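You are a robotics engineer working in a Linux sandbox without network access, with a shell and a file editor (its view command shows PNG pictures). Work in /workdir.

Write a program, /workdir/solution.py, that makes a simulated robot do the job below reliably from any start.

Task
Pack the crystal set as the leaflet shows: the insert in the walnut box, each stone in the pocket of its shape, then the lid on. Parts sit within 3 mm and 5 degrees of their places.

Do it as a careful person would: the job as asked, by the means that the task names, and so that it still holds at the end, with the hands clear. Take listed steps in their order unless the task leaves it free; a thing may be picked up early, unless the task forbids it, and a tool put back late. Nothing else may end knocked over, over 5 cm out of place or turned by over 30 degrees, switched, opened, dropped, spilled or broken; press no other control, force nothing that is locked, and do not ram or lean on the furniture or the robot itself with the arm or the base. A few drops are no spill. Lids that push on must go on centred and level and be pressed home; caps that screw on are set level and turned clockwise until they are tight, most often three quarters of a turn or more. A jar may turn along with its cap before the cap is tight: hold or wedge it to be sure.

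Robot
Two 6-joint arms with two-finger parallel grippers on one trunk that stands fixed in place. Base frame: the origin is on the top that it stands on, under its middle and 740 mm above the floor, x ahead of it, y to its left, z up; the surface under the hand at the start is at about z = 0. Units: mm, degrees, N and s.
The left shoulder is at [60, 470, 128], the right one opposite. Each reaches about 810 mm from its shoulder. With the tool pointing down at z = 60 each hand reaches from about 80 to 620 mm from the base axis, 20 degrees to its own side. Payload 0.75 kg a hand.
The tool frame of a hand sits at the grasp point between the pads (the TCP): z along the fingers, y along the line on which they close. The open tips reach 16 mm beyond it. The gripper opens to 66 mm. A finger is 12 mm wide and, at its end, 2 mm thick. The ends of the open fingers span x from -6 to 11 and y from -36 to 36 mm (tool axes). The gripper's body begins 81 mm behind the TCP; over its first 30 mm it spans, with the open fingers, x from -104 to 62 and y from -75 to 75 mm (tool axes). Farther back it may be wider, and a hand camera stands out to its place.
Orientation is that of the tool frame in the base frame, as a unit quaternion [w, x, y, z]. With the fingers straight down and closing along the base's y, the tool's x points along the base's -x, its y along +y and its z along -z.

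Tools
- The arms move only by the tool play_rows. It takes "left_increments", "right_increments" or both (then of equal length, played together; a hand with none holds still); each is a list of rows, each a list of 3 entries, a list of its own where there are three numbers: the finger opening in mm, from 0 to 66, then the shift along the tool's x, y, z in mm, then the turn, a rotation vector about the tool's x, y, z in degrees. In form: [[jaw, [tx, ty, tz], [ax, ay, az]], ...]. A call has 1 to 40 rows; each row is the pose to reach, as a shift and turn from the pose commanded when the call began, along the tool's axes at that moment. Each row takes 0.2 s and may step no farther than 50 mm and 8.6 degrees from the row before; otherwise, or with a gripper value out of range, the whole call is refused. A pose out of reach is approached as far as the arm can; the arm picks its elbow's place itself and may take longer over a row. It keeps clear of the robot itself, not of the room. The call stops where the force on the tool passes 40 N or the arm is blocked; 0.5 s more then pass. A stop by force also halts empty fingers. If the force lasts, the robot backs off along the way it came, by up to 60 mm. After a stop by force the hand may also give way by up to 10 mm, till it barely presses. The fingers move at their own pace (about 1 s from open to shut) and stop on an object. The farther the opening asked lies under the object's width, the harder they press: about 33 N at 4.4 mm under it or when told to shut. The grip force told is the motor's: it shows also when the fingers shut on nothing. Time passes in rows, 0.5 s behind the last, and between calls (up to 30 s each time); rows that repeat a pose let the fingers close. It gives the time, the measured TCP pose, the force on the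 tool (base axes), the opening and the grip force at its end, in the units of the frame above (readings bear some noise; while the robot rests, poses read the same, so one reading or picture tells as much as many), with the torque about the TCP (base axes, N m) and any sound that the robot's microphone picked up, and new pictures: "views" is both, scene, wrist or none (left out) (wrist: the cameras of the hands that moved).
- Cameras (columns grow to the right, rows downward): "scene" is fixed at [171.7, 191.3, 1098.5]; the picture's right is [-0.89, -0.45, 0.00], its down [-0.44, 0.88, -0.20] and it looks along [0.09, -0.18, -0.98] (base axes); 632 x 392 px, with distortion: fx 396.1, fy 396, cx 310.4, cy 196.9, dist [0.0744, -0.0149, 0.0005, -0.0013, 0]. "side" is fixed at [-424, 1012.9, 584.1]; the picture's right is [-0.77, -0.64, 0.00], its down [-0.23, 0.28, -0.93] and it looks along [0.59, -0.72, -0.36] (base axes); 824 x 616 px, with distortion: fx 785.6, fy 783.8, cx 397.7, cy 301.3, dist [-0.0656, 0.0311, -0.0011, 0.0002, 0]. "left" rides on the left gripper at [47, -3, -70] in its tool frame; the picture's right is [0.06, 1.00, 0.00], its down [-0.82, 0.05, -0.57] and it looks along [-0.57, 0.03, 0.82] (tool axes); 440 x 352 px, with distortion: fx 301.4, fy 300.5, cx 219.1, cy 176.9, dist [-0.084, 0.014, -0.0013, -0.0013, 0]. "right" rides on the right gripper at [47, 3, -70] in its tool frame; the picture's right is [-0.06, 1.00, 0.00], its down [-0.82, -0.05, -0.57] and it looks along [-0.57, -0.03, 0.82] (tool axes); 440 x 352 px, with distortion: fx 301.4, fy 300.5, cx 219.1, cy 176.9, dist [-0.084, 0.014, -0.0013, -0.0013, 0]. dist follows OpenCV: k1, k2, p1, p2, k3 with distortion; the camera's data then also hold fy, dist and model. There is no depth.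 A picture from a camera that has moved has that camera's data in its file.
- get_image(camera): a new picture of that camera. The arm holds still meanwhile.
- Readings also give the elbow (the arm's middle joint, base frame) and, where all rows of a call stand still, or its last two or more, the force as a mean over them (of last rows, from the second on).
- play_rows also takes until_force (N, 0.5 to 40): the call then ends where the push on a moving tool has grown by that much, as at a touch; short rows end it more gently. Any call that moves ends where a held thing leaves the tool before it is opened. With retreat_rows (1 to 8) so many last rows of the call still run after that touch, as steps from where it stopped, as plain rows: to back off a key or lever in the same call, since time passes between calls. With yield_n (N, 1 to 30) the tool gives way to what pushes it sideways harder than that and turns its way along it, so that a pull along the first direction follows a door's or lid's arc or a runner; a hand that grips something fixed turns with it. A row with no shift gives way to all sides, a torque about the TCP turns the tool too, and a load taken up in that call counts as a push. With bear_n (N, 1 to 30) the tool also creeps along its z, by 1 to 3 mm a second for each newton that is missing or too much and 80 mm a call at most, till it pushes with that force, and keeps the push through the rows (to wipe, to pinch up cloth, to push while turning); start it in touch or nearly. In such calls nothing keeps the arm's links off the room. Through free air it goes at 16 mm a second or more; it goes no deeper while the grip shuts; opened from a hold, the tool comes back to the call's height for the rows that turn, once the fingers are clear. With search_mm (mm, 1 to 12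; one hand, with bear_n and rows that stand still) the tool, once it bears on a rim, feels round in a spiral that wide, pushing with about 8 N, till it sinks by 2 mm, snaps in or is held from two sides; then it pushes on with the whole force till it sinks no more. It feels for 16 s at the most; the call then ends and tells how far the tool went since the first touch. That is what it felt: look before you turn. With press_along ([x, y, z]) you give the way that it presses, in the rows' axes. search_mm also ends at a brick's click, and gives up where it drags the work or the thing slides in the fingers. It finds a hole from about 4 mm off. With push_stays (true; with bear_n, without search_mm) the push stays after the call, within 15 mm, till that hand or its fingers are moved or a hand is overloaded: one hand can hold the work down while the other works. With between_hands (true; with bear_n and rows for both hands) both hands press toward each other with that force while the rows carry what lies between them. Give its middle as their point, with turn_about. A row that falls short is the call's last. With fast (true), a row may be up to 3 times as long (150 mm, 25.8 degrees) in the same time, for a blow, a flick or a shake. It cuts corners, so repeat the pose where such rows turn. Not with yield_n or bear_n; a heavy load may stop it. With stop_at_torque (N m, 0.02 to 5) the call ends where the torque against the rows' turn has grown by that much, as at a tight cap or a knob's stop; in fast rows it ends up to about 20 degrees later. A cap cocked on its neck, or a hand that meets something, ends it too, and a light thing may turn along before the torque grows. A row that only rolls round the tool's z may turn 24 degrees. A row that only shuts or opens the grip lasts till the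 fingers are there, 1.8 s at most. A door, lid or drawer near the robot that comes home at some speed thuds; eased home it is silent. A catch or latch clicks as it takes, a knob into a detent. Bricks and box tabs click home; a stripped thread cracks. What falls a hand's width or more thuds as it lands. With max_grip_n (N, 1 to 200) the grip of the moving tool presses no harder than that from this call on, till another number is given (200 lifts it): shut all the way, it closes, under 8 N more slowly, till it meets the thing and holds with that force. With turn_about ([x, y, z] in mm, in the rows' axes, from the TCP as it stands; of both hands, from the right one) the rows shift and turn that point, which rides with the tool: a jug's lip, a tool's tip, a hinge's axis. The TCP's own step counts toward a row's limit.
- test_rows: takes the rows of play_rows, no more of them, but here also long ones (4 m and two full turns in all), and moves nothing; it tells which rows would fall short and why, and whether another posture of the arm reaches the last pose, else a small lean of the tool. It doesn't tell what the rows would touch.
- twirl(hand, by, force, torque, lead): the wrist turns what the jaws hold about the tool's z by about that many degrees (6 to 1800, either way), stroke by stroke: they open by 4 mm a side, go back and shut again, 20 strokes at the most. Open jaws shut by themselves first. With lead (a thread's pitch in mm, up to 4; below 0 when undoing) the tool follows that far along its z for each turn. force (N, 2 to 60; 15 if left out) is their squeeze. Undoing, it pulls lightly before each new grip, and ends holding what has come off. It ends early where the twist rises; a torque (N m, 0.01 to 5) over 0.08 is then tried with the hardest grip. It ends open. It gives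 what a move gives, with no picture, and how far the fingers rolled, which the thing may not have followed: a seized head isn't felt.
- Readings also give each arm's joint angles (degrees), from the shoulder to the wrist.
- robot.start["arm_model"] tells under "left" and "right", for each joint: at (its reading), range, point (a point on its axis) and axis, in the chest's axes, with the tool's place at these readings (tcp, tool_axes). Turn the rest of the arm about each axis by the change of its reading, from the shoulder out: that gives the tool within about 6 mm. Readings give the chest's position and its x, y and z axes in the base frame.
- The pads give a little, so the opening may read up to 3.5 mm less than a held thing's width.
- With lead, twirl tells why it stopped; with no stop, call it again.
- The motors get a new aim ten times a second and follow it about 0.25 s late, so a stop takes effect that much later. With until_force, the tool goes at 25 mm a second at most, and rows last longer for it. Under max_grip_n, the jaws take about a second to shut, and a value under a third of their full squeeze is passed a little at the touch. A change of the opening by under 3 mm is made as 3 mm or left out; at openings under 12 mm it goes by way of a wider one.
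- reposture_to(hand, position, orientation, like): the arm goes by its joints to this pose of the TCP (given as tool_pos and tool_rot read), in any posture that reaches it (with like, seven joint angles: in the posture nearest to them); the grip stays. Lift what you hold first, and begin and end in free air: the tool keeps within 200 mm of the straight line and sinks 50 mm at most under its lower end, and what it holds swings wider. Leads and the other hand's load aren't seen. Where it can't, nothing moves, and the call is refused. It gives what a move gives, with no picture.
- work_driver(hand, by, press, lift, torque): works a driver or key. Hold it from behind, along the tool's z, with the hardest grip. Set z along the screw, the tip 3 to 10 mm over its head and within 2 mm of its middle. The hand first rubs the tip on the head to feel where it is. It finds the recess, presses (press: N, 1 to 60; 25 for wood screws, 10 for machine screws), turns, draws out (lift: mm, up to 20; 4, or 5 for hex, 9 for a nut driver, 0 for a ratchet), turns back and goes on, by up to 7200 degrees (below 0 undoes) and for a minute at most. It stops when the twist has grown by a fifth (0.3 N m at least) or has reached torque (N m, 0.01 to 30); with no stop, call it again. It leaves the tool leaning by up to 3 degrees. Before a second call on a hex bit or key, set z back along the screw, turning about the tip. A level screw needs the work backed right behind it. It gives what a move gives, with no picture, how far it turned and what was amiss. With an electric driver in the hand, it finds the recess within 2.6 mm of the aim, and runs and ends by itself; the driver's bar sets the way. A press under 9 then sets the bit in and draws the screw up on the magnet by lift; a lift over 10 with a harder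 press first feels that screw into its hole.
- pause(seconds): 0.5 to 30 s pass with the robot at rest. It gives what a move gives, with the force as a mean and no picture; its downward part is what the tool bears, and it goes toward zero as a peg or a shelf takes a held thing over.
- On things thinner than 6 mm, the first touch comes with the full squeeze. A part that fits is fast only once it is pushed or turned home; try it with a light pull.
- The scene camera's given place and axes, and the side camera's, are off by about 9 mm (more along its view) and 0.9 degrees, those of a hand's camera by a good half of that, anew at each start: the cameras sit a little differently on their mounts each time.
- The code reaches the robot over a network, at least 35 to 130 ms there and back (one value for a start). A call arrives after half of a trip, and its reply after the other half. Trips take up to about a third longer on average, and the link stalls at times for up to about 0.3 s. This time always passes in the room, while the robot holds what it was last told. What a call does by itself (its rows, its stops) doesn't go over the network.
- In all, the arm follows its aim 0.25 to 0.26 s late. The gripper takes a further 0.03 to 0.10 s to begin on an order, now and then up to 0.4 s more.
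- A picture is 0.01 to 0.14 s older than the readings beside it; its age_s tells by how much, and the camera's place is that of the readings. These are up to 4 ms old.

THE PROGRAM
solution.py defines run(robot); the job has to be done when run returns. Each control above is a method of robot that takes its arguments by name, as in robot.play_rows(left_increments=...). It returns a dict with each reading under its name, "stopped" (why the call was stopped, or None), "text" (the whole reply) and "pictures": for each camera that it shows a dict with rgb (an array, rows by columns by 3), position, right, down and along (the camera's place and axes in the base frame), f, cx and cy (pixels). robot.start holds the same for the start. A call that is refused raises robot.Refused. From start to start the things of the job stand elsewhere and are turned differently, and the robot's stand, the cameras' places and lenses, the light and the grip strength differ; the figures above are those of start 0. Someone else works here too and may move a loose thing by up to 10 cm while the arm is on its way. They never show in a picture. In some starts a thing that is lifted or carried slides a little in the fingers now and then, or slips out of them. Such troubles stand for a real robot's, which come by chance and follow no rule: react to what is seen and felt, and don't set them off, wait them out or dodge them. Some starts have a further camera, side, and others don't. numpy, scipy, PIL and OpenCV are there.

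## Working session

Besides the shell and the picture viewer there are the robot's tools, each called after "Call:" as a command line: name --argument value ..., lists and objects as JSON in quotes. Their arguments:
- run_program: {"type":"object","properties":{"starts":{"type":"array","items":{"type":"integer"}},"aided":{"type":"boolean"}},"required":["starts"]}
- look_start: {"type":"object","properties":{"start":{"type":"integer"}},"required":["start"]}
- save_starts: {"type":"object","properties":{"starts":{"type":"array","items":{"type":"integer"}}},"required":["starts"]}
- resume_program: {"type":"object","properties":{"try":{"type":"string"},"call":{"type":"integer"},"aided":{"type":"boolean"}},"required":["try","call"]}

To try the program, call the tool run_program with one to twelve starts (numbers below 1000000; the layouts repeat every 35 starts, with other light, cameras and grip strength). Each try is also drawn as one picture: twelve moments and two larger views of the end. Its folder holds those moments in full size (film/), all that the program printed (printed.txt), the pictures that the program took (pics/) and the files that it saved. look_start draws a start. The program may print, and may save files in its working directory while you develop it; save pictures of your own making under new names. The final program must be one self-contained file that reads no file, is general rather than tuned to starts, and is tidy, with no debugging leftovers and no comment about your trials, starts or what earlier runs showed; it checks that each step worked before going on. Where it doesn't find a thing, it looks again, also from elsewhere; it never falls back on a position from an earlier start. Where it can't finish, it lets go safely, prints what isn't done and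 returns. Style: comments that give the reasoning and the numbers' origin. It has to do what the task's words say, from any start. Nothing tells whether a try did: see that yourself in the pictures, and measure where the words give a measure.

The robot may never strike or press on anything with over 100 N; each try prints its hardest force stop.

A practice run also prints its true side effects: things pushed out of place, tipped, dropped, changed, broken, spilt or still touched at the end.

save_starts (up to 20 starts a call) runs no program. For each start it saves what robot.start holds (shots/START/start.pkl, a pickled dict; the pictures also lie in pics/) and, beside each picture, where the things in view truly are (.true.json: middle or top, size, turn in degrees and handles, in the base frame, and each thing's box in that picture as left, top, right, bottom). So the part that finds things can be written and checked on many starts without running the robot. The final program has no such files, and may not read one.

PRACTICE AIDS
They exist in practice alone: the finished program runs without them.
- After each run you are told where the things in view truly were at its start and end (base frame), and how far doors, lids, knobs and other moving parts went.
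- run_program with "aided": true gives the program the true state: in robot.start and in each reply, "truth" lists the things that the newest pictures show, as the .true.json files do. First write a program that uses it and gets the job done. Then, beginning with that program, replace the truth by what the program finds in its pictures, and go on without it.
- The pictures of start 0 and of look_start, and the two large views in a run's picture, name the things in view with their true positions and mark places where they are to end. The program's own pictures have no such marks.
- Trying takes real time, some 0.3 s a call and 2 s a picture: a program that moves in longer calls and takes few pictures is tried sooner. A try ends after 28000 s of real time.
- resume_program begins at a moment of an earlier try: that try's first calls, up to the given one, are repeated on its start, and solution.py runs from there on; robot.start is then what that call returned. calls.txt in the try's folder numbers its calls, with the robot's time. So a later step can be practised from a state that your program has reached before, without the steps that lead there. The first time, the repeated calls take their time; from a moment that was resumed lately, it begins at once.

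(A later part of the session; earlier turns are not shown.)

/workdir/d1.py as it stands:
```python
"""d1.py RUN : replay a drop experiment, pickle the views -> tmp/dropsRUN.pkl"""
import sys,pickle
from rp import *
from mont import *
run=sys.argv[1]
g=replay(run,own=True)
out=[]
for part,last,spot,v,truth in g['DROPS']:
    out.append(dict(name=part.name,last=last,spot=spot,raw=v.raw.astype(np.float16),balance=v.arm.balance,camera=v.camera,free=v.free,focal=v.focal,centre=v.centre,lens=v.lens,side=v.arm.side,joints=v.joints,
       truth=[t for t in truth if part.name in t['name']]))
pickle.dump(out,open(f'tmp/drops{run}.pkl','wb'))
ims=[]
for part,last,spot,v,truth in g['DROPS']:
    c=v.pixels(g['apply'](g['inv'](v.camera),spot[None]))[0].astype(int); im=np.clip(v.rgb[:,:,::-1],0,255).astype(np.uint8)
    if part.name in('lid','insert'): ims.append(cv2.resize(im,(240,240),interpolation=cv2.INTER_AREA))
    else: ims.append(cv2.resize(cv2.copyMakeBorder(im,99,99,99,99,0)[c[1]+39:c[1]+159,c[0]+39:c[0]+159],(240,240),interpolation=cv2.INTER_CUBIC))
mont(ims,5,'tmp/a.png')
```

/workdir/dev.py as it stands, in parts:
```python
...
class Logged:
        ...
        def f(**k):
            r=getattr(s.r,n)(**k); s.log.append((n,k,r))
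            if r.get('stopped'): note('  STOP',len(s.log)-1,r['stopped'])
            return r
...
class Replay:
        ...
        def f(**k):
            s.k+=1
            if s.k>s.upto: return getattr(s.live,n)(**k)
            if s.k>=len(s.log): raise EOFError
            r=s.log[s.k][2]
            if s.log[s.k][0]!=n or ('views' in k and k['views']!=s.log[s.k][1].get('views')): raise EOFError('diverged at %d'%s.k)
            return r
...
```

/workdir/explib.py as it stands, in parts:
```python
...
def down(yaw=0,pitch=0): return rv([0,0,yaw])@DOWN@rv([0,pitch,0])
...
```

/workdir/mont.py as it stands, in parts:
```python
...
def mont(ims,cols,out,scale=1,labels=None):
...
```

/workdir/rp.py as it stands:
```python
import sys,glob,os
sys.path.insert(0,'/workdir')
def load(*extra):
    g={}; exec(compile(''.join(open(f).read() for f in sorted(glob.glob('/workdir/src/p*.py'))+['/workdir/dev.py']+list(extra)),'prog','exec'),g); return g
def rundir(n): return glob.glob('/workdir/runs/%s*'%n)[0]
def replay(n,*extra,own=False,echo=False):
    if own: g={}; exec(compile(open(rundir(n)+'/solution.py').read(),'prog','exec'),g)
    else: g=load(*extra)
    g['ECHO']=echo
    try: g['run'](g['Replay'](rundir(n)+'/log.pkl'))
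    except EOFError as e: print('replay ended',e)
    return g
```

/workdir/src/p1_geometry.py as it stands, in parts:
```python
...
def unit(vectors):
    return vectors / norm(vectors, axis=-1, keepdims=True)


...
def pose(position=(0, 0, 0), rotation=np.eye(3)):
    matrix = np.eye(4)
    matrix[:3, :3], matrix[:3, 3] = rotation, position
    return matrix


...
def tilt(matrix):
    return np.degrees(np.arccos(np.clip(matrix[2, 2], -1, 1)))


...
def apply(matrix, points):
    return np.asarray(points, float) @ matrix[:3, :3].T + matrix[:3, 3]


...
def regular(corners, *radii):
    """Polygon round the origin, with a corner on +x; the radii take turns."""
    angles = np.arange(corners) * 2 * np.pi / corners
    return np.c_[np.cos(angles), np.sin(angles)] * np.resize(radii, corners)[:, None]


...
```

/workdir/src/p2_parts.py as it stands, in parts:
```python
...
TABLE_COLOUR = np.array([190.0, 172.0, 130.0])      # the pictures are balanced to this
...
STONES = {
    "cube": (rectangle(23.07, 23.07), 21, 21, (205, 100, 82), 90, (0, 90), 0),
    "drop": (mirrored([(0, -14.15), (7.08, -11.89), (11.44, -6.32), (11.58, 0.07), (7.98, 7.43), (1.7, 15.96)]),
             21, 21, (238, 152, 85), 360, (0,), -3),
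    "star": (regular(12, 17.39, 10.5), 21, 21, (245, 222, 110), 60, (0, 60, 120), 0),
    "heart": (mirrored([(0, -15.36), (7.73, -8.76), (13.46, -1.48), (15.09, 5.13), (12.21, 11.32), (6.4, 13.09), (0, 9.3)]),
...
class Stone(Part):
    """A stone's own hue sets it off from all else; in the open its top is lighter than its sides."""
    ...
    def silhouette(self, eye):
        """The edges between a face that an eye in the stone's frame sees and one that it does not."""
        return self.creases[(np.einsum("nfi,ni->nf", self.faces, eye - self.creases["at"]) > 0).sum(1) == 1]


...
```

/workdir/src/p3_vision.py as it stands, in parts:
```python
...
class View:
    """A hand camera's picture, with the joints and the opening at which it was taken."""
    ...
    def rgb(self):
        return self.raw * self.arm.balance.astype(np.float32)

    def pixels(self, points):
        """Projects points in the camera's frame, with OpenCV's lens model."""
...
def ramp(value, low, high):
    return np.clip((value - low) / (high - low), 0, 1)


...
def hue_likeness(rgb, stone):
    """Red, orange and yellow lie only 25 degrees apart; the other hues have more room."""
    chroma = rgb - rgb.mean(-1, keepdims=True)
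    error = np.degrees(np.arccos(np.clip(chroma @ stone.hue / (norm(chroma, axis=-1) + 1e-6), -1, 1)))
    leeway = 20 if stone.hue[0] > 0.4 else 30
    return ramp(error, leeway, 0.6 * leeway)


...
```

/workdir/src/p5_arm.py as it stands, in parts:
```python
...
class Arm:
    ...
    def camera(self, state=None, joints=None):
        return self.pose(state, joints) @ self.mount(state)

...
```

View /workdir/tmp/a.png

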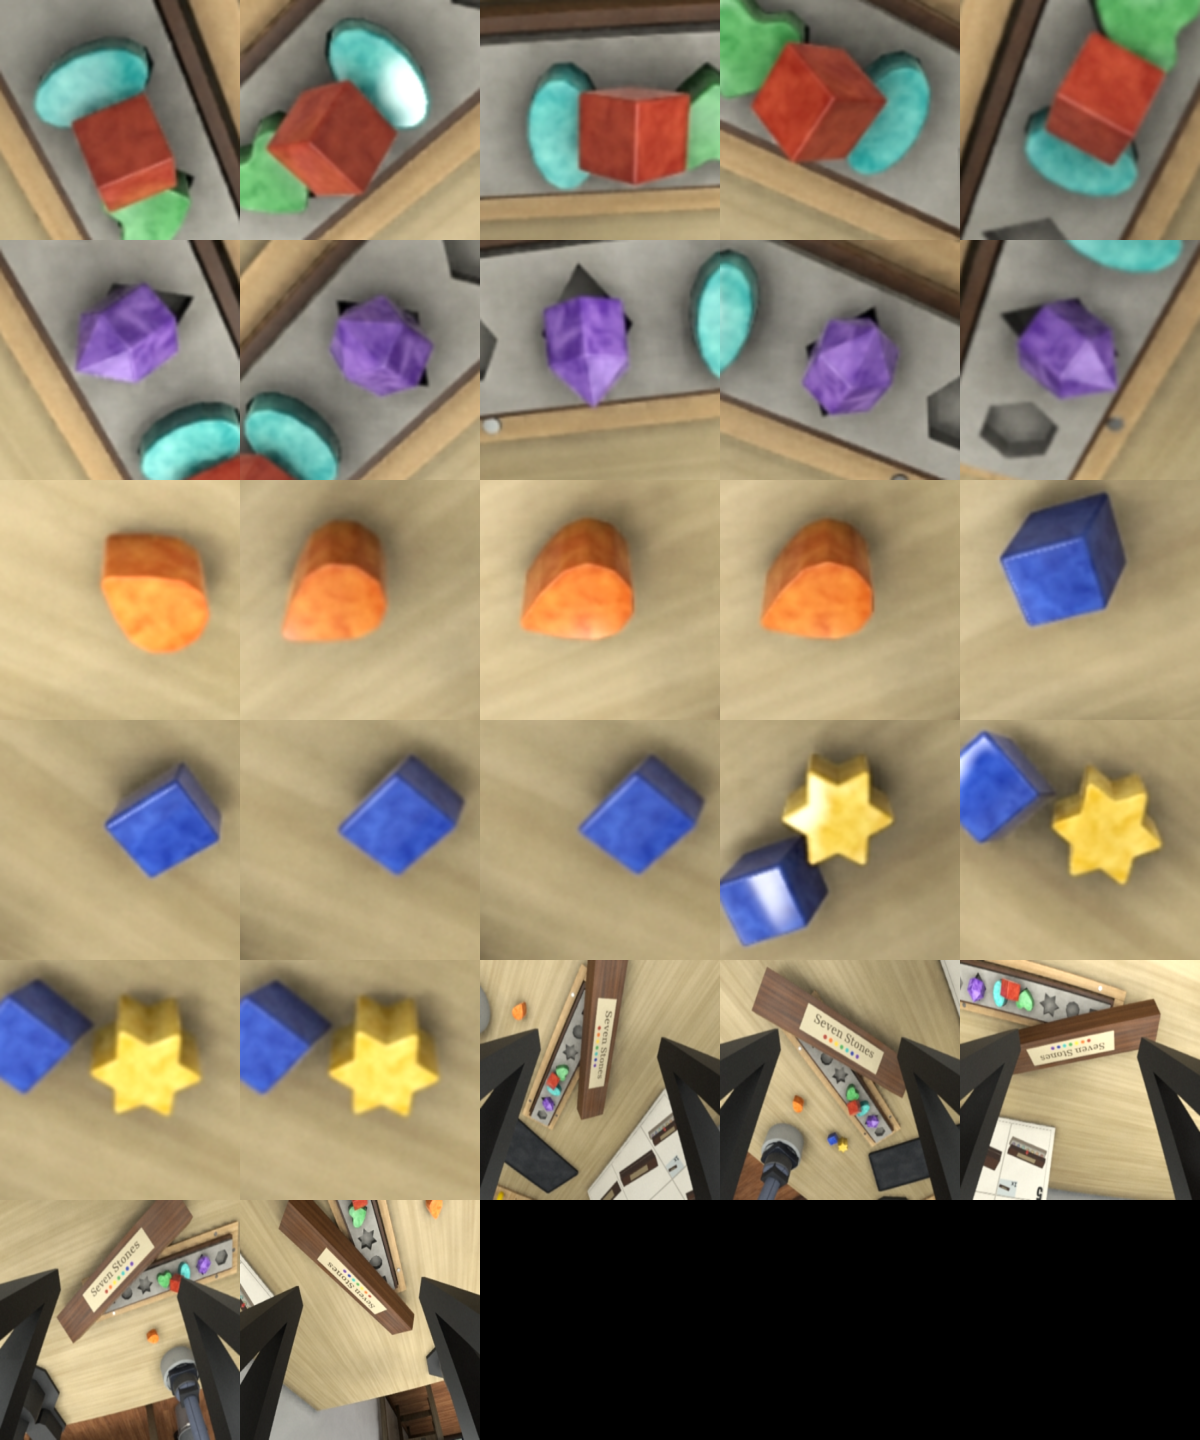

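Call:
run_program --starts '[9,12]' --aided true

```text
start 9: the program ran to its end; ended at 594 s after 252 calls; force stops 0; side effects: none; picture: runs/018_start9/film.png
truly, at the start (base frame, mm): pocket insert middle [345.0, 40.0, 11.0], turned 111.0 degrees; jasper cube middle [341.0, -378.0, 15.0], turned -73.0 degrees; carnelian drop middle [278.0, -310.0, 15.0], turned -18.0 degrees; calcite star middle [216.0, -383.0, 15.0], turned -78.0 degrees; aventurine heart middle [402.0, -305.0, 15.0], turned -123.0 degrees; amazonite oval middle [213.0, -313.0, 15.0], turned -28.0 degrees; lapis diamond middle [278.0, -381.0, 15.0], turned -113.0 degrees; amethyst point middle [340.0, -308.0, 18.0], turned -68.0 degrees; walnut lid middle [377.0, 366.0, 17.0], turned 117.0 degrees; leaflet middle [543.0, -33.0, 133.0], turned -90.0 degrees; sorting tray middle [309.0, -345.0, 5.0], turned -88.0 degrees; walnut box middle [224.0, -40.0, 10.0], turned -90.0 degrees; faceted bead middle [320.0, -615.0, 18.0], turned -90.0 degrees; barrel bead middle [208.0, -559.0, 22.0], turned -90.0 degrees; wheel bead middle [264.0, -615.0, 15.0], turned -90.0 degrees; bead board middle [264.0, -615.0, 7.0], turned -90.0 degrees
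truly, at the end (base frame, mm): pocket insert middle [209.0, 131.0, 28.0], turned -63.0 degrees; jasper cube middle [356.0, -292.0, 15.0], turned -18.0 degrees; carnelian drop middle [272.0, -311.0, 15.0], turned -12.0 degrees; calcite star middle [120.0, -102.0, 11.0], turned -120.0 degrees; aventurine heart middle [352.0, -165.0, 11.0], turned -67.0 degrees; amazonite oval middle [128.0, -3.0, 9.0], turned 71.0 degrees; lapis diamond middle [289.0, -16.0, 10.0], turned 42.0 degrees; amethyst point middle [152.0, -141.0, 11.0], turned -71.0 degrees; walnut lid middle [270.0, 200.0, 22.0], turned -69.0 degrees; walnut box middle [224.0, -40.0, 10.0], turned -90.0 degrees; leaflet middle [543.0, -33.0, 133.0], turned -90.0 degrees; sorting tray middle [309.0, -345.0, 5.0], turned -88.0 degrees
oval [128.0, -3.0, 9.0] 90 [-2.0, 21.0]
star [120.0, -102.0, 11.0] 180 [0.0, 21.0]
amethyst [152.0, -141.0, 11.0] 90 [0.0, 22.0]
heart [352.0, -165.0, 11.0] 0 [0.0, 21.0]
diamond [289.0, -16.0, 10.0] 90 [-10.0, 29.0]
cube [356.0, -292.0, 15.0] 90 [4.0, 25.0]
insert [227.0, 133.0, 28.0] 7 [0.0, 56.0]
lid [270.0, 200.0, 22.0] 9 [0.0, 43.0]
calls 253 pics 114 real 321 sim 593.6

start 12: the program ran to its end; ended at 578 s after 249 calls; force stops 0; side effects: none; picture: runs/018_start12/film.png
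truly, at the start (base frame, mm): pocket insert middle [390.0, 340.0, 11.0], turned 11.0 degrees; jasper cube middle [260.0, -201.0, 15.0], turned -81.0 degrees; carnelian drop middle [208.0, -124.0, 15.0], turned -26.0 degrees; calcite star middle [136.0, -188.0, 15.0], turned -86.0 degrees; aventurine heart middle [332.0, -137.0, 15.0], turned -131.0 degrees; amazonite oval middle [143.0, -118.0, 15.0], turned -36.0 degrees; lapis diamond middle [198.0, -194.0, 15.0], turned -121.0 degrees; amethyst point middle [270.0, -131.0, 18.0], turned -76.0 degrees; walnut lid middle [323.0, 490.0, 17.0], turned -18.0 degrees; faceted bead middle [320.0, -465.0, 18.0], turned -90.0 degrees; faceted bead middle [320.0, -521.0, 18.0], turned -90.0 degrees; wheel bead middle [264.0, -465.0, 15.0], turned -90.0 degrees; wheel bead middle [264.0, -521.0, 15.0], turned -90.0 degrees; bead board middle [264.0, -465.0, 7.0], turned -90.0 degrees; sample sun catcher middle [499.0, -700.0, 158.0], turned -90.0 degrees; round bead middle [208.0, -465.0, 19.0], turned -90.0 degrees
truly, at the end (base frame, mm): pocket insert middle [207.0, 285.0, 28.0], turned -79.0 degrees; jasper cube middle [313.0, -39.0, 11.0], turned 164.0 degrees; carnelian drop middle [106.0, 14.0, 9.0], turned -70.0 degrees; calcite star middle [139.0, 152.0, 11.0], turned 178.0 degrees; aventurine heart middle [222.0, 49.0, 16.0], turned 0.0 degrees; amazonite oval middle [315.0, 49.0, 9.0], turned 150.0 degrees; lapis diamond middle [316.0, -125.0, 14.0], turned -33.0 degrees; amethyst point middle [269.0, -132.0, 18.0], turned -76.0 degrees; walnut lid middle [256.0, 351.0, 26.0], turned -78.0 degrees; barrel bead middle [208.0, -409.0, 22.0], turned -90.0 degrees; round bead middle [208.0, -465.0, 19.0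], turned -90.0 degrees; wheel bead middle [264.0, -465.0, 15.0], turned -90.0 degrees; bead board middle [264.0, -465.0, 7.0], turned -90.0 degrees; faceted bead middle [320.0, -465.0, 18.0], turned -90.0 degrees; wheel bead middle [208.0, -521.0, 15.0], turned -90.0 degrees; wheel bead middle [264.0, -521.0, 15.0], turned -90.0 degrees
star [139.0, 152.0, 11.0] 180 [0.0, 21.0]
heart [223.0, 49.0, 16.0] 90 [-3.0, 35.0]
drop [106.0, 14.0, 9.0] 90 [-7.0, 25.0]
cube [313.0, -39.0, 11.0] 90 [0.0, 21.0]
oval [315.0, 49.0, 9.0] 90 [-2.0, 21.0]
diamond [316.0, -125.0, 14.0] 90 [-6.0, 33.0]
insert [223.0, 279.0, 29.0] 7 [0.0, 57.0]
lid [256.0, 351.0, 26.0] 22 [0.0, 53.0]
calls 250 pics 113 real 307 sim 577.6
```

```bash
cd /workdir && python d1.py 018_start9 >/dev/null && cp tmp/a.png tmp/b.png && python d1.py 018_start12 > /dev/null && python -c "
import cv2,numpy as np
a,b=cv2.imread('tmp/a.png'),cv2.imread('tmp/b.png'); print(a.shape,b.shape)
h=max(len(a),len(b)); f=lambda x: np.pad(x,((0,h-len(x)),(0,0),(0,0)))
cv2.imwrite('tmp/a.png',cv2.resize(np.hstack([f(b),f(a)]),None,fx=.6,fy=.6,interpolation=cv2.INTER_AREA))"
```

```text
(1920, 1200, 3) (1920, 1200, 3)
```

View /workdir/tmp/a.png

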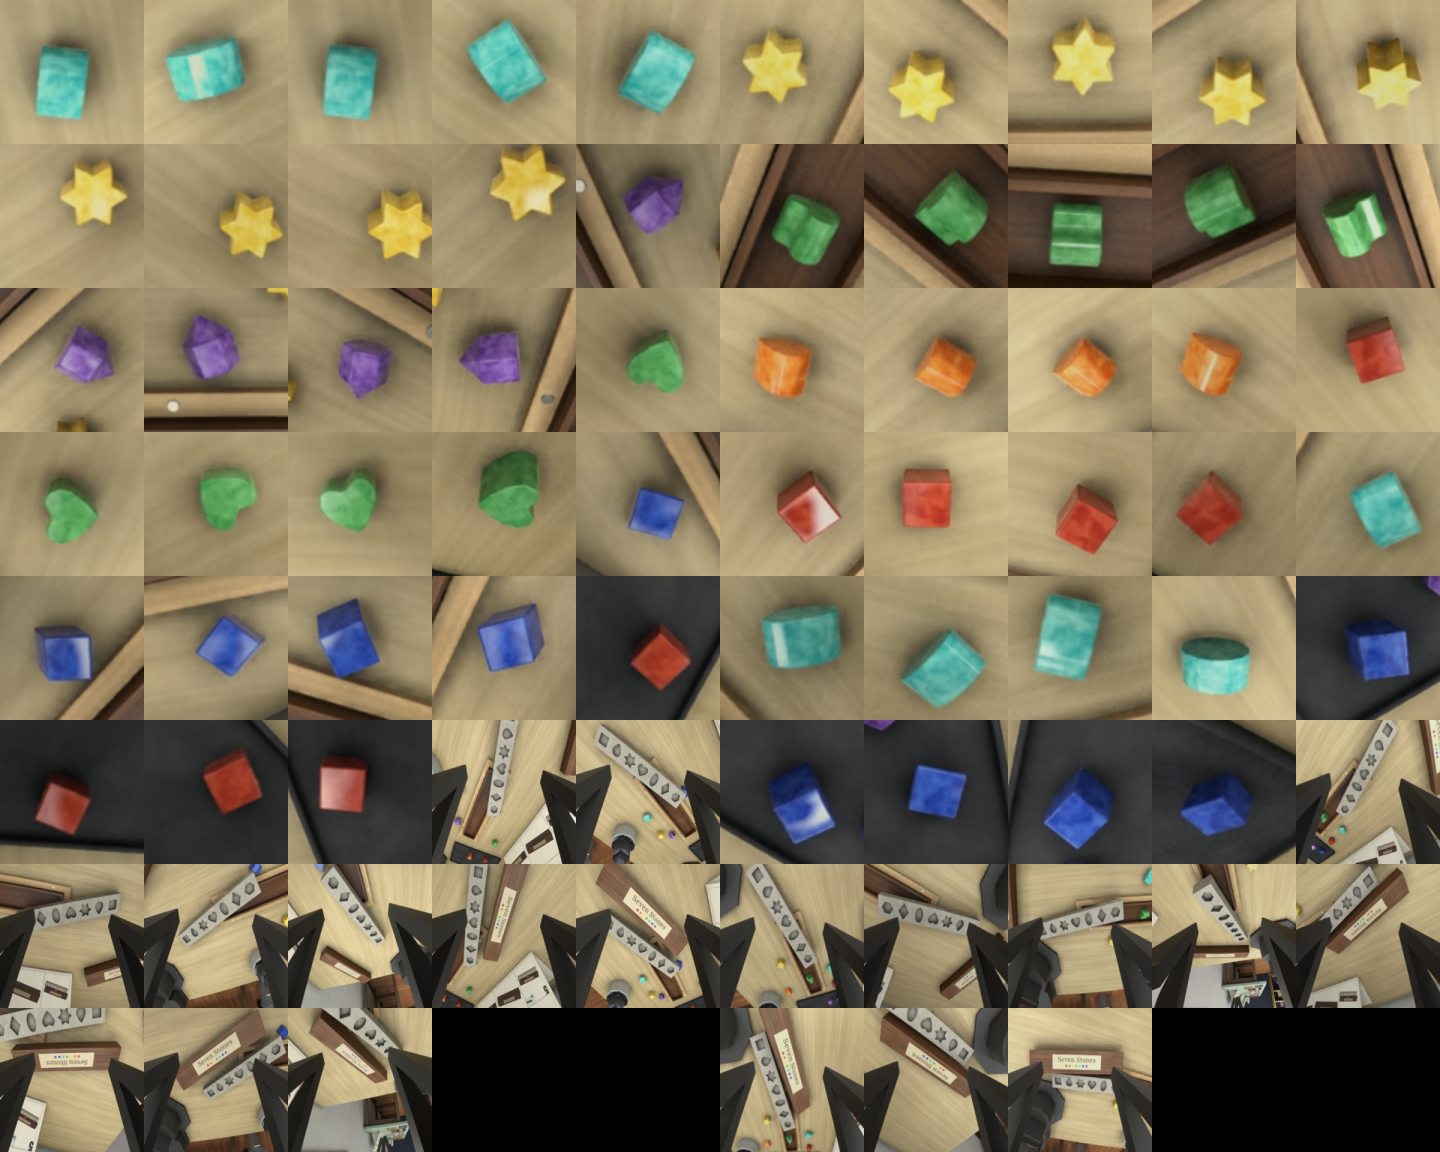

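```bash
cd /workdir
cat > d2.py <<'E'
import sys,pickle,glob,time,itertools
from rp import *
from mont import *
g=load(); globals().update({k:v for k,v in g.items() if not k.startswith('__')})
class A: pass
def mkview(d):
    v=View.__new__(View); v.arm=A(); v.arm.balance=d['balance']; v.raw=d['raw'].astype(np.float32); v.size=np.array(v.raw.shape[1::-1])
    for k in('camera','free','focal','centre','lens','joints'): setattr(v,k,d[k])
    return v
def cases():
    for f in sorted(glob.glob('tmp/drops*.pkl')):
        for name,ds in itertools.groupby(pickle.load(open(f,'rb')),lambda d:d['name']):
            ds=list(ds); yield f[9:-4],name,[mkview(d) for d in ds],ds[0]['spot'],([t for d in ds for t in d['truth']] or [None])[-1],ds[0]['last']
def vivid(rgb,stone):
    sat=(rgb@stone.hue)/(rgb.mean(-1)+10)
    col=np.array(STONES[stone.name][3],float); s0=col@stone.hue/col.mean()
    return hue_likeness(rgb,stone)*ramp(sat/s0,0.55,0.85)
if __name__=='__main__':
    ims=[]
    for run,name,views,spot,t,last in cases():
        if name not in ('cube','drop','star'): continue
        st=Stone(name)
        for v in views[:3]:
            c=v.pixels(apply(inv(v.camera),spot[None]))[0].astype(int)
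            L=vivid(v.rgb,st); im=np.clip(v.rgb[:,:,::-1],0,255).astype(np.uint8); im[L>.5]=im[L>.5]//2+[0,127,0]
            ims.append(cv2.resize(im,None,fx=.5,fy=.5))
    mont(ims,6,'tmp/a.png')
E
python d2.py
```

```text
(no output)
```

View /workdir/tmp/a.png

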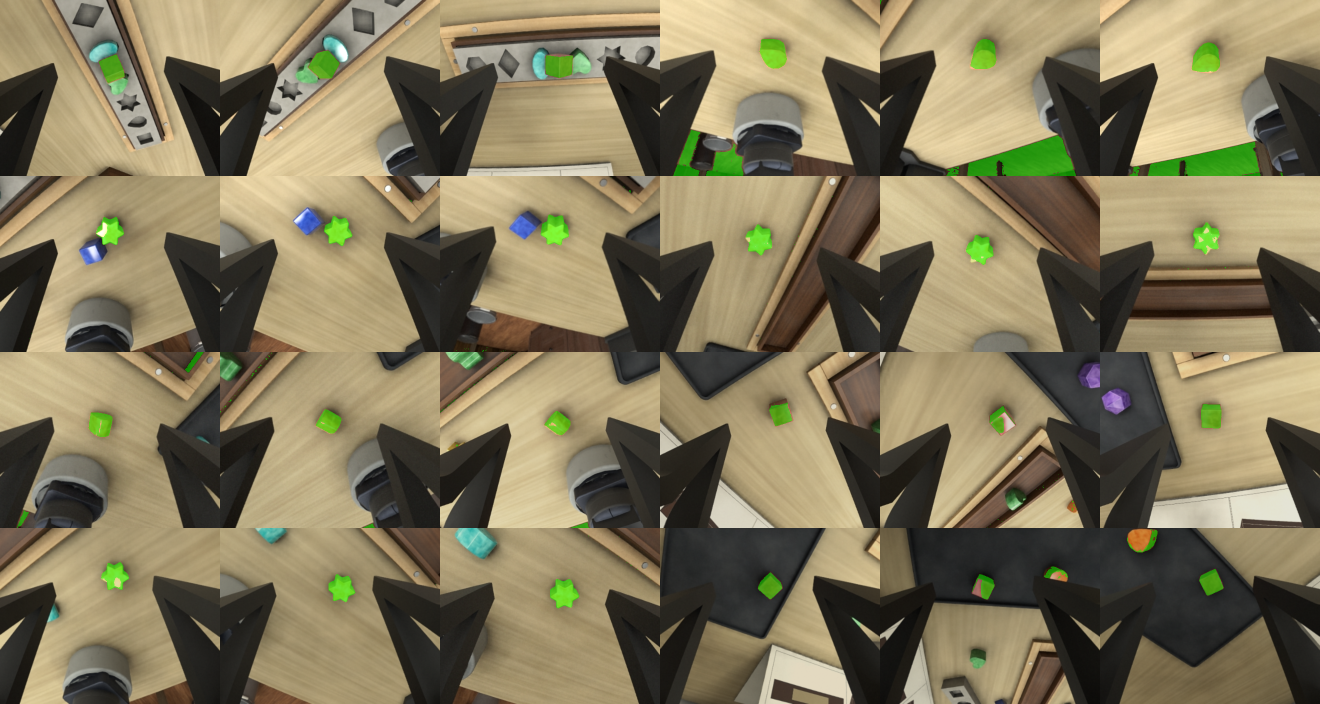

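```bash
cd /workdir && cat > d3.py <<'E'
from d2 import *
from scipy.spatial.transform import Rotation
def tangent_planes(view, stone, spot):
    """Planes through the camera that touch the stone's patch of colour near this spot: outward normals"""
    likeness = vivid(view.rgb, stone) * view.free
    count, labels, stats, middles = cv2.connectedComponentsWithStats((likeness > 0.5).astype(np.uint8))
    point = apply(inv(view.camera), spot)
    scale = view.focal[0] / point[2]
    area = stats[:, cv2.CC_STAT_AREA] / scale ** 2
    near = norm(middles - view.pixels(point), axis=1) / scale
    merit = area * (area < 1300) * np.exp(-(near / 40) ** 2)
    if merit.max() < 80: return np.zeros((0, 3))
    pixels = np.argwhere(labels == merit.argmax())[:, ::-1].astype(float)
    rays = cv2.undistortPoints(pixels[:, None], np.array([[view.focal[0], 0, view.centre[0]], [0, view.focal[1], view.centre[1]], [0, 0, 1]]), np.array(view.lens))[:, 0]
    ways = regular(24, 1)
    return unit(np.c_[ways, -(rays @ ways.T).max(0)]) @ view.camera[:3, :3].T
def any_pose(views, stone, spot, top=5):
    planes = [tangent_planes(view, stone, spot) for view in views]
    normals = np.vstack(planes); offsets = np.concatenate([n @ v.camera[:3, 3] for n, v in zip(planes, views)])
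    rng = np.random.default_rng(0)
    turns = Rotation.random(3000, random_state=0)
    for spread in (12, 6, 3, 1.5, 0):
        rests = offsets - (normals @ turns.as_matrix() @ stone.corners.T).max(2)
        places = rests @ np.linalg.pinv(normals).T
        for _ in range(3):
            misses = rests - places @ normals.T
            places += np.clip(misses, -1, 1) @ np.linalg.pinv(normals).T
        costs = np.log1p((rests - places @ normals.T) ** 2).mean(1)
        order = np.argsort(costs)
        if spread:
            turns = Rotation.from_rotvec(rng.normal(0, spread, (1000, 3)), degrees=True) * turns[np.repeat(order[:50], 20)]
    return costs[order[0]], pose(places[order[0]], turns[order[0]].as_matrix())
if __name__=='__main__':
  ims=[]
  for run,name,views,spot,t,last in cases():
    if name not in STONES: continue
    st=Stone(name); t0=time.time(); line=''
    for sel in ([0,1,2],[0,1],[2,3],[1,2,3]):
        c,P=any_pose([views[i] for i in sel],st,spot); mid=apply(P,(0,0,st.height/2))
        line+=f' | c{c:.2f} e{norm(mid-t["centre"]):.1f} t{tilt(P):3.0f} a{np.degrees(np.arctan2(P[1,2],P[0,2])):4.0f}'
        if sel==[0,1,2]:
          for v in views[:3:2]:
            im=cv2.resize(np.clip(v.rgb[:,:,::-1],0,255).astype(np.uint8),None,fx=2,fy=2); M=inv(v.camera)@P
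            for u in v.pixels(apply(M,st.silhouette(inv(M)[:3,3])['at'])): cv2.circle(im,tuple((u*2+.5).round().astype(int).tolist()),1,(255,255,255),-1)
            c=(v.pixels(apply(inv(v.camera),mid))*2).astype(int); ims.append(cv2.copyMakeBorder(im,99,99,99,99,0)[c[1]+19:c[1]+179,c[0]+19:c[0]+179])
    print(run[4:],name[:5],t['tilt'],line,round(time.time()-t0,1))
  mont(ims,8,'tmp/a.png')
E
python d3.py
```

```text
start8 cube 46  | c0.50 e5.7 t 98 a 176 | c0.39 e5.9 t 84 a  -2 | c0.61 e5.5 t 95 a 176 | c0.68 e5.3 t 96 a-178 0.3
start8 ameth 55  | c0.65 e7.3 t 25 a -22 | c0.52 e5.8 t158 a 134 | c0.57 e4.8 t 36 a   4 | c0.60 e4.4 t 38 a  -1 0.3
start8 drop 0  | c0.50 e5.9 t174 a-176 | c0.24 e5.2 t176 a 155 | c0.03 e5.1 t  2 a -37 | c0.19 e8.0 t  8 a 150 0.3
start8 diamo 90  | c1.18 e2.8 t110 a -13 | c1.06 e3.1 t 74 a 167 | c0.15 e34.0 t123 a -25 | c0.57 e15.5 t 75 a 162 0.3
start8 star 0  | c0.36 e4.4 t 11 a  25 | c0.37 e4.7 t  9 a  20 | c0.04 e10.5 t  1 a 123 | c0.15 e4.5 t 15 a  34 0.3
start12 star 180  | c0.62 e4.6 t  7 a 103 | c0.51 e5.0 t171 a-130 | c0.73 e3.9 t 10 a-174 | c0.81 e3.6 t170 a-165 0.4
start12 heart 90  | c0.51 e1.1 t 94 a  89 | c0.47 e2.4 t 86 a -90 | c0.52 e3.9 t 84 a  90 | c0.67 e1.0 t 91 a  89 0.3
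start12 drop 90  | c0.13 e1.3 t 94 a  22 | c0.10 e1.3 t 86 a-158 | c0.13 e1.5 t 87 a-159 | c0.12 e1.3 t 87 a-158 0.3
start12 cube 90  | c0.86 e5.5 t 93 a 162 | c0.71 e7.0 t 92 a -21 | c0.68 e2.6 t 87 a-105 | c0.82 e2.9 t 86 a-105 0.3
start12 oval 90  | c0.47 e1.6 t 88 a-120 | c0.28 e1.4 t 85 a-121 | c0.65 e2.5 t 96 a-118 | c0.68 e1.9 t 93 a-120 0.6
start12 diamo 90  | c0.33 e3.3 t 95 a-122 | c0.36 e3.5 t 85 a  56 | c0.46 e1.6 t 90 a-123 | c0.46 e2.2 t 89 a  58 0.3
start9 oval 90  | c0.32 e2.2 t 92 a -18 | c0.39 e2.4 t 94 a -17 | c0.54 e2.4 t 86 a 162 | c0.52 e2.2 t 96 a -18 0.5
start9 star 180  | c0.54 e2.8 t  9 a  22 | c0.48 e2.7 t  8 a   4 | c0.28 e5.1 t  8 a  11 | c0.41 e5.4 t174 a-168 0.3
start9 ameth 90  | c0.99 e7.2 t165 a 153 | c0.93 e6.9 t165 a 140 | c0.74 e5.5 t 16 a  44 | c1.05 e6.0 t 27 a  15 0.3
start9 heart 0  | c1.08 e2.6 t 14 a-134 | c0.77 e6.2 t 16 a-123 | c1.27 e2.3 t174 a-121 | c1.33 e1.7 t170 a 133 0.4
start9 diamo 90  | c1.63 e4.3 t 91 a -44 | c1.20 e13.3 t101 a -54 | c1.07 e3.5 t 87 a 128 | c1.25 e3.0 t 94 a-144 0.3
start9 cube 90  | c0.59 e3.5 t 94 a 160 | c0.44 e5.4 t 91 a 163 | c0.88 e5.2 t 93 a  71 | c0.90 e3.6 t 97 a-109 0.3
```

View /workdir/tmp/a.png

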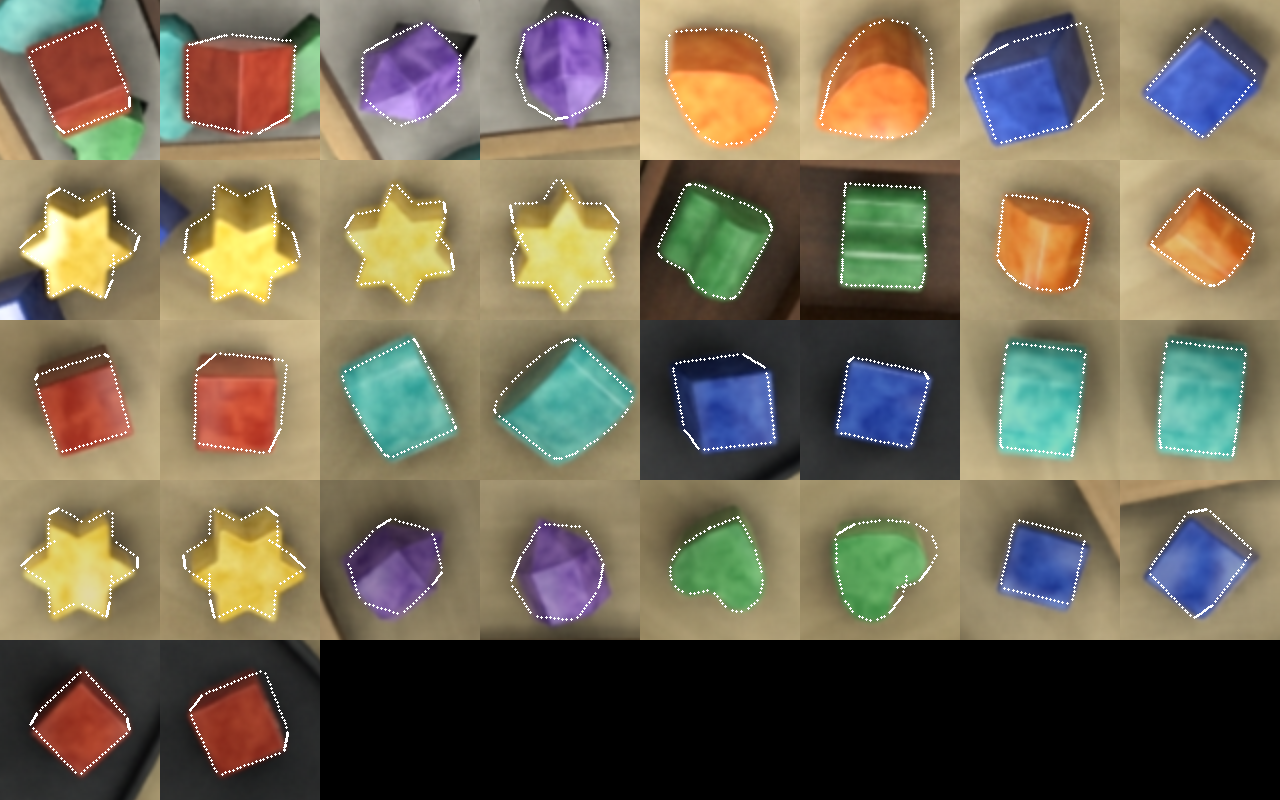

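```bash
cd /workdir && cat > d3.py <<'E'
from d2 import *
from scipy.spatial.transform import Rotation
WALNUT=np.array([88.,62,46])
def vivid(rgb,stone):
    sat=lambda c: c@stone.hue/(c.mean(-1)+5)
    col=np.array(STONES[stone.name][3],float)
    ground=max(sat(TABLE_COLOUR),sat(WALNUT),0)
    chroma = rgb - rgb.mean(-1, keepdims=True)
    error = np.degrees(np.arccos(np.clip(chroma @ stone.hue / (norm(chroma, axis=-1) + 1e-6), -1, 1)))
    return (error<(18 if stone.hue[0]>.4 else 32))*(sat(rgb)>ground+0.3*(sat(col)-ground))
def tangent_planes(view, stone, spot):
    """Planes through the camera that touch the stone's patch of colour near this spot: outward normals"""
    mask = cv2.morphologyEx((vivid(view.rgb, stone) * view.free).astype(np.uint8),cv2.MORPH_OPEN,np.ones((3,3)))
    count, labels, stats, middles = cv2.connectedComponentsWithStats(mask)
    point = apply(inv(view.camera), spot)
    scale = view.focal[0] / point[2]
    area = stats[:, cv2.CC_STAT_AREA] / scale ** 2
    near = norm(middles - view.pixels(point), axis=1) / scale
    merit = area * (area < 1300) * np.exp(-(near / 40) ** 2)
    view.mask=labels == merit.argmax()
    if merit.max() < 80: return np.zeros((0, 3))
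    pixels = np.argwhere(labels == merit.argmax())[:, ::-1].astype(float)
    rays = cv2.undistortPoints(pixels[:, None], np.array([[view.focal[0], 0, view.centre[0]], [0, view.focal[1], view.centre[1]], [0, 0, 1]]), np.array(view.lens))[:, 0]
    ways = regular(24, 1)
    return unit(np.c_[ways, -(rays @ ways.T).max(0)]) @ view.camera[:3, :3].T
def any_pose(views, stone, spot, top=5):
    planes = [tangent_planes(view, stone, spot) for view in views]
    normals = np.vstack(planes); offsets = np.concatenate([n @ v.camera[:3, 3] for n, v in zip(planes, views)])
    rng = np.random.default_rng(0)
    from scipy.linalg import block_diag
    A=np.c_[normals, 0.5*block_diag(*[np.c_[regular(24,1)] for p in planes if len(p)]),0.2*np.ones(len(normals))]
    solver=inv(A.T@A+np.diag(np.r_[0,0,0,np.ones(A.shape[1]-3)])*0.1)@A.T
    turns = Rotation.random(4000, random_state=0)
    for spread in (10, 5, 3, 1.5, 0):
        rests = offsets - (normals @ turns.as_matrix() @ stone.corners.T).max(2)
        fit = rests @ solver.T
        for _ in range(3):
            ex=fit@A.T
            fit = (ex+np.clip(rests - ex, -0.7, 0.7)) @ solver.T
        costs = np.log1p(((rests - fit@A.T)/0.5) ** 2).mean(1)
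        order = np.argsort(costs)
        if spread:
            turns = Rotation.from_rotvec(rng.normal(0, spread, (2000, 3)), degrees=True) * turns[np.repeat(order[:100], 20)]
    return costs[order[0]], pose(fit[order[0],:3], turns[order[0]].as_matrix())
if __name__=='__main__':
  ims=[]
  for run,name,views,spot,t,last in cases():
    if name not in STONES: continue
    st=Stone(name); t0=time.time(); line=''
    for sel in ([0,1,2],[0,1],[2,3],[1,2,3]):
        c,P=any_pose([views[i] for i in sel],st,spot); mid=apply(P,(0,0,st.height/2))
        line+=f' | c{c:.2f} e{norm(mid-t["centre"]):.1f} t{tilt(P):3.0f} a{np.degrees(np.arctan2(P[1,2],P[0,2])):4.0f}'
        if sel==[0,1,2]:
          for v in views[:3:2]:
            im=np.clip(v.rgb[:,:,::-1],0,255).astype(np.uint8); im[~v.mask]=im[~v.mask]//2
            im=cv2.resize(im,None,fx=2,fy=2); M=inv(v.camera)@P
            for u in v.pixels(apply(M,st.silhouette(inv(M)[:3,3])['at'])): cv2.circle(im,tuple((u*2+.5).round().astype(int).tolist()),1,(255,255,255),-1)
            c=(v.pixels(apply(inv(v.camera),mid))*2).astype(int); ims.append(cv2.copyMakeBorder(im,99,99,99,99,0)[c[1]+19:c[1]+179,c[0]+19:c[0]+179])
    print(run[4:],name[:5],t['tilt'],line,round(time.time()-t0,1))
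  mont(ims,8,'tmp/a.png')
E
python d3.py
```

```text
start8 cube 46  | c0.36 e5.9 t137 a  75 | c0.36 e7.6 t132 a -86 | c0.26 e5.7 t133 a -81 | c0.33 e5.3 t134 a -82 0.4
start8 ameth 55  | c0.29 e5.2 t 50 a  -1 | c0.31 e5.5 t 48 a  -3 | c0.35 e5.8 t 59 a  -2 | c0.42 e5.4 t 50 a  -0 0.4
start8 drop 0  | c0.20 e5.5 t  2 a-163 | c0.25 e4.9 t  2 a-144 | c0.09 e5.1 t  1 a-108 | c0.23 e6.2 t  2 a-175 0.5
start8 diamo 90  | c0.44 e3.5 t 89 a -16 | c0.47 e3.3 t 88 a -16 | c0.21 e15.8 t 89 a -16 | c0.39 e12.7 t 89 a -16 0.4
start8 star 0  | c0.36 e4.6 t  1 a  -6 | c0.48 e6.1 t179 a 150 | c0.06 e13.7 t179 a  31 | c0.11 e7.6 t  1 a  34 0.5
start12 star 180  | c0.35 e4.3 t178 a  68 | c0.37 e7.5 t  3 a-103 | c0.49 e4.4 t178 a  34 | c0.54 e3.6 t  1 a-116 0.5
start12 heart 90  | c0.25 e0.7 t 90 a -90 | c0.25 e2.4 t 90 a -90 | c0.24 e2.5 t 89 a  90 | c0.25 e2.5 t 90 a  90 0.6
start12 drop 90  | c0.19 e2.0 t 90 a  21 | c0.20 e1.9 t 89 a-158 | c0.17 e1.6 t 90 a-159 | c0.21 e1.7 t 89 a  21 0.4
start12 cube 90  | c1.10 e5.0 t 82 a 165 | c1.36 e10.9 t 83 a-119 | c0.26 e2.7 t 90 a-105 | c0.99 e3.6 t 91 a-105 0.4
start12 oval 90  | c0.24 e2.0 t 92 a-120 | c0.15 e2.5 t 90 a-121 | c0.22 e2.7 t 87 a  61 | c0.22 e2.2 t 86 a  60 0.9
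start12 diamo 90  | c0.35 e2.7 t 90 a  57 | c0.30 e4.0 t 90 a  56 | c0.27 e1.2 t 89 a-122 | c0.29 e1.6 t 91 a  58 0.4
start9 oval 90  | c0.15 e1.3 t 88 a -18 | c0.16 e1.5 t 88 a -18 | c0.17 e1.1 t 89 a -18 | c0.17 e1.3 t 89 a -18 0.9
start9 star 180  | c0.26 e4.0 t  1 a  16 | c0.25 e5.4 t179 a 166 | c0.45 e6.4 t180 a-180 | c0.43 e6.6 t179 a 167 0.5
start9 ameth 90  | c0.31 e2.9 t 87 a-160 | c0.28 e6.0 t 86 a-160 | c0.39 e2.6 t 91 a-160 | c0.39 e2.9 t 90 a-161 0.4
start9 heart 0  | c0.82 e2.3 t163 a  75 | c0.46 e5.6 t160 a  77 | c0.94 e1.3 t169 a -96 | c0.95 e2.3 t  6 a -97 0.5
start9 diamo 90  | c0.68 e3.1 t 77 a  41 | c0.26 e6.4 t 78 a 134 | c0.45 e3.0 t 95 a 133 | c0.84 e3.0 t 92 a 132 0.4
start9 cube 90  | c0.74 e3.2 t 93 a-107 | c0.90 e4.6 t 87 a  72 | c0.89 e4.9 t  4 a -57 | c1.09 e3.3 t 92 a -18 0.4
```

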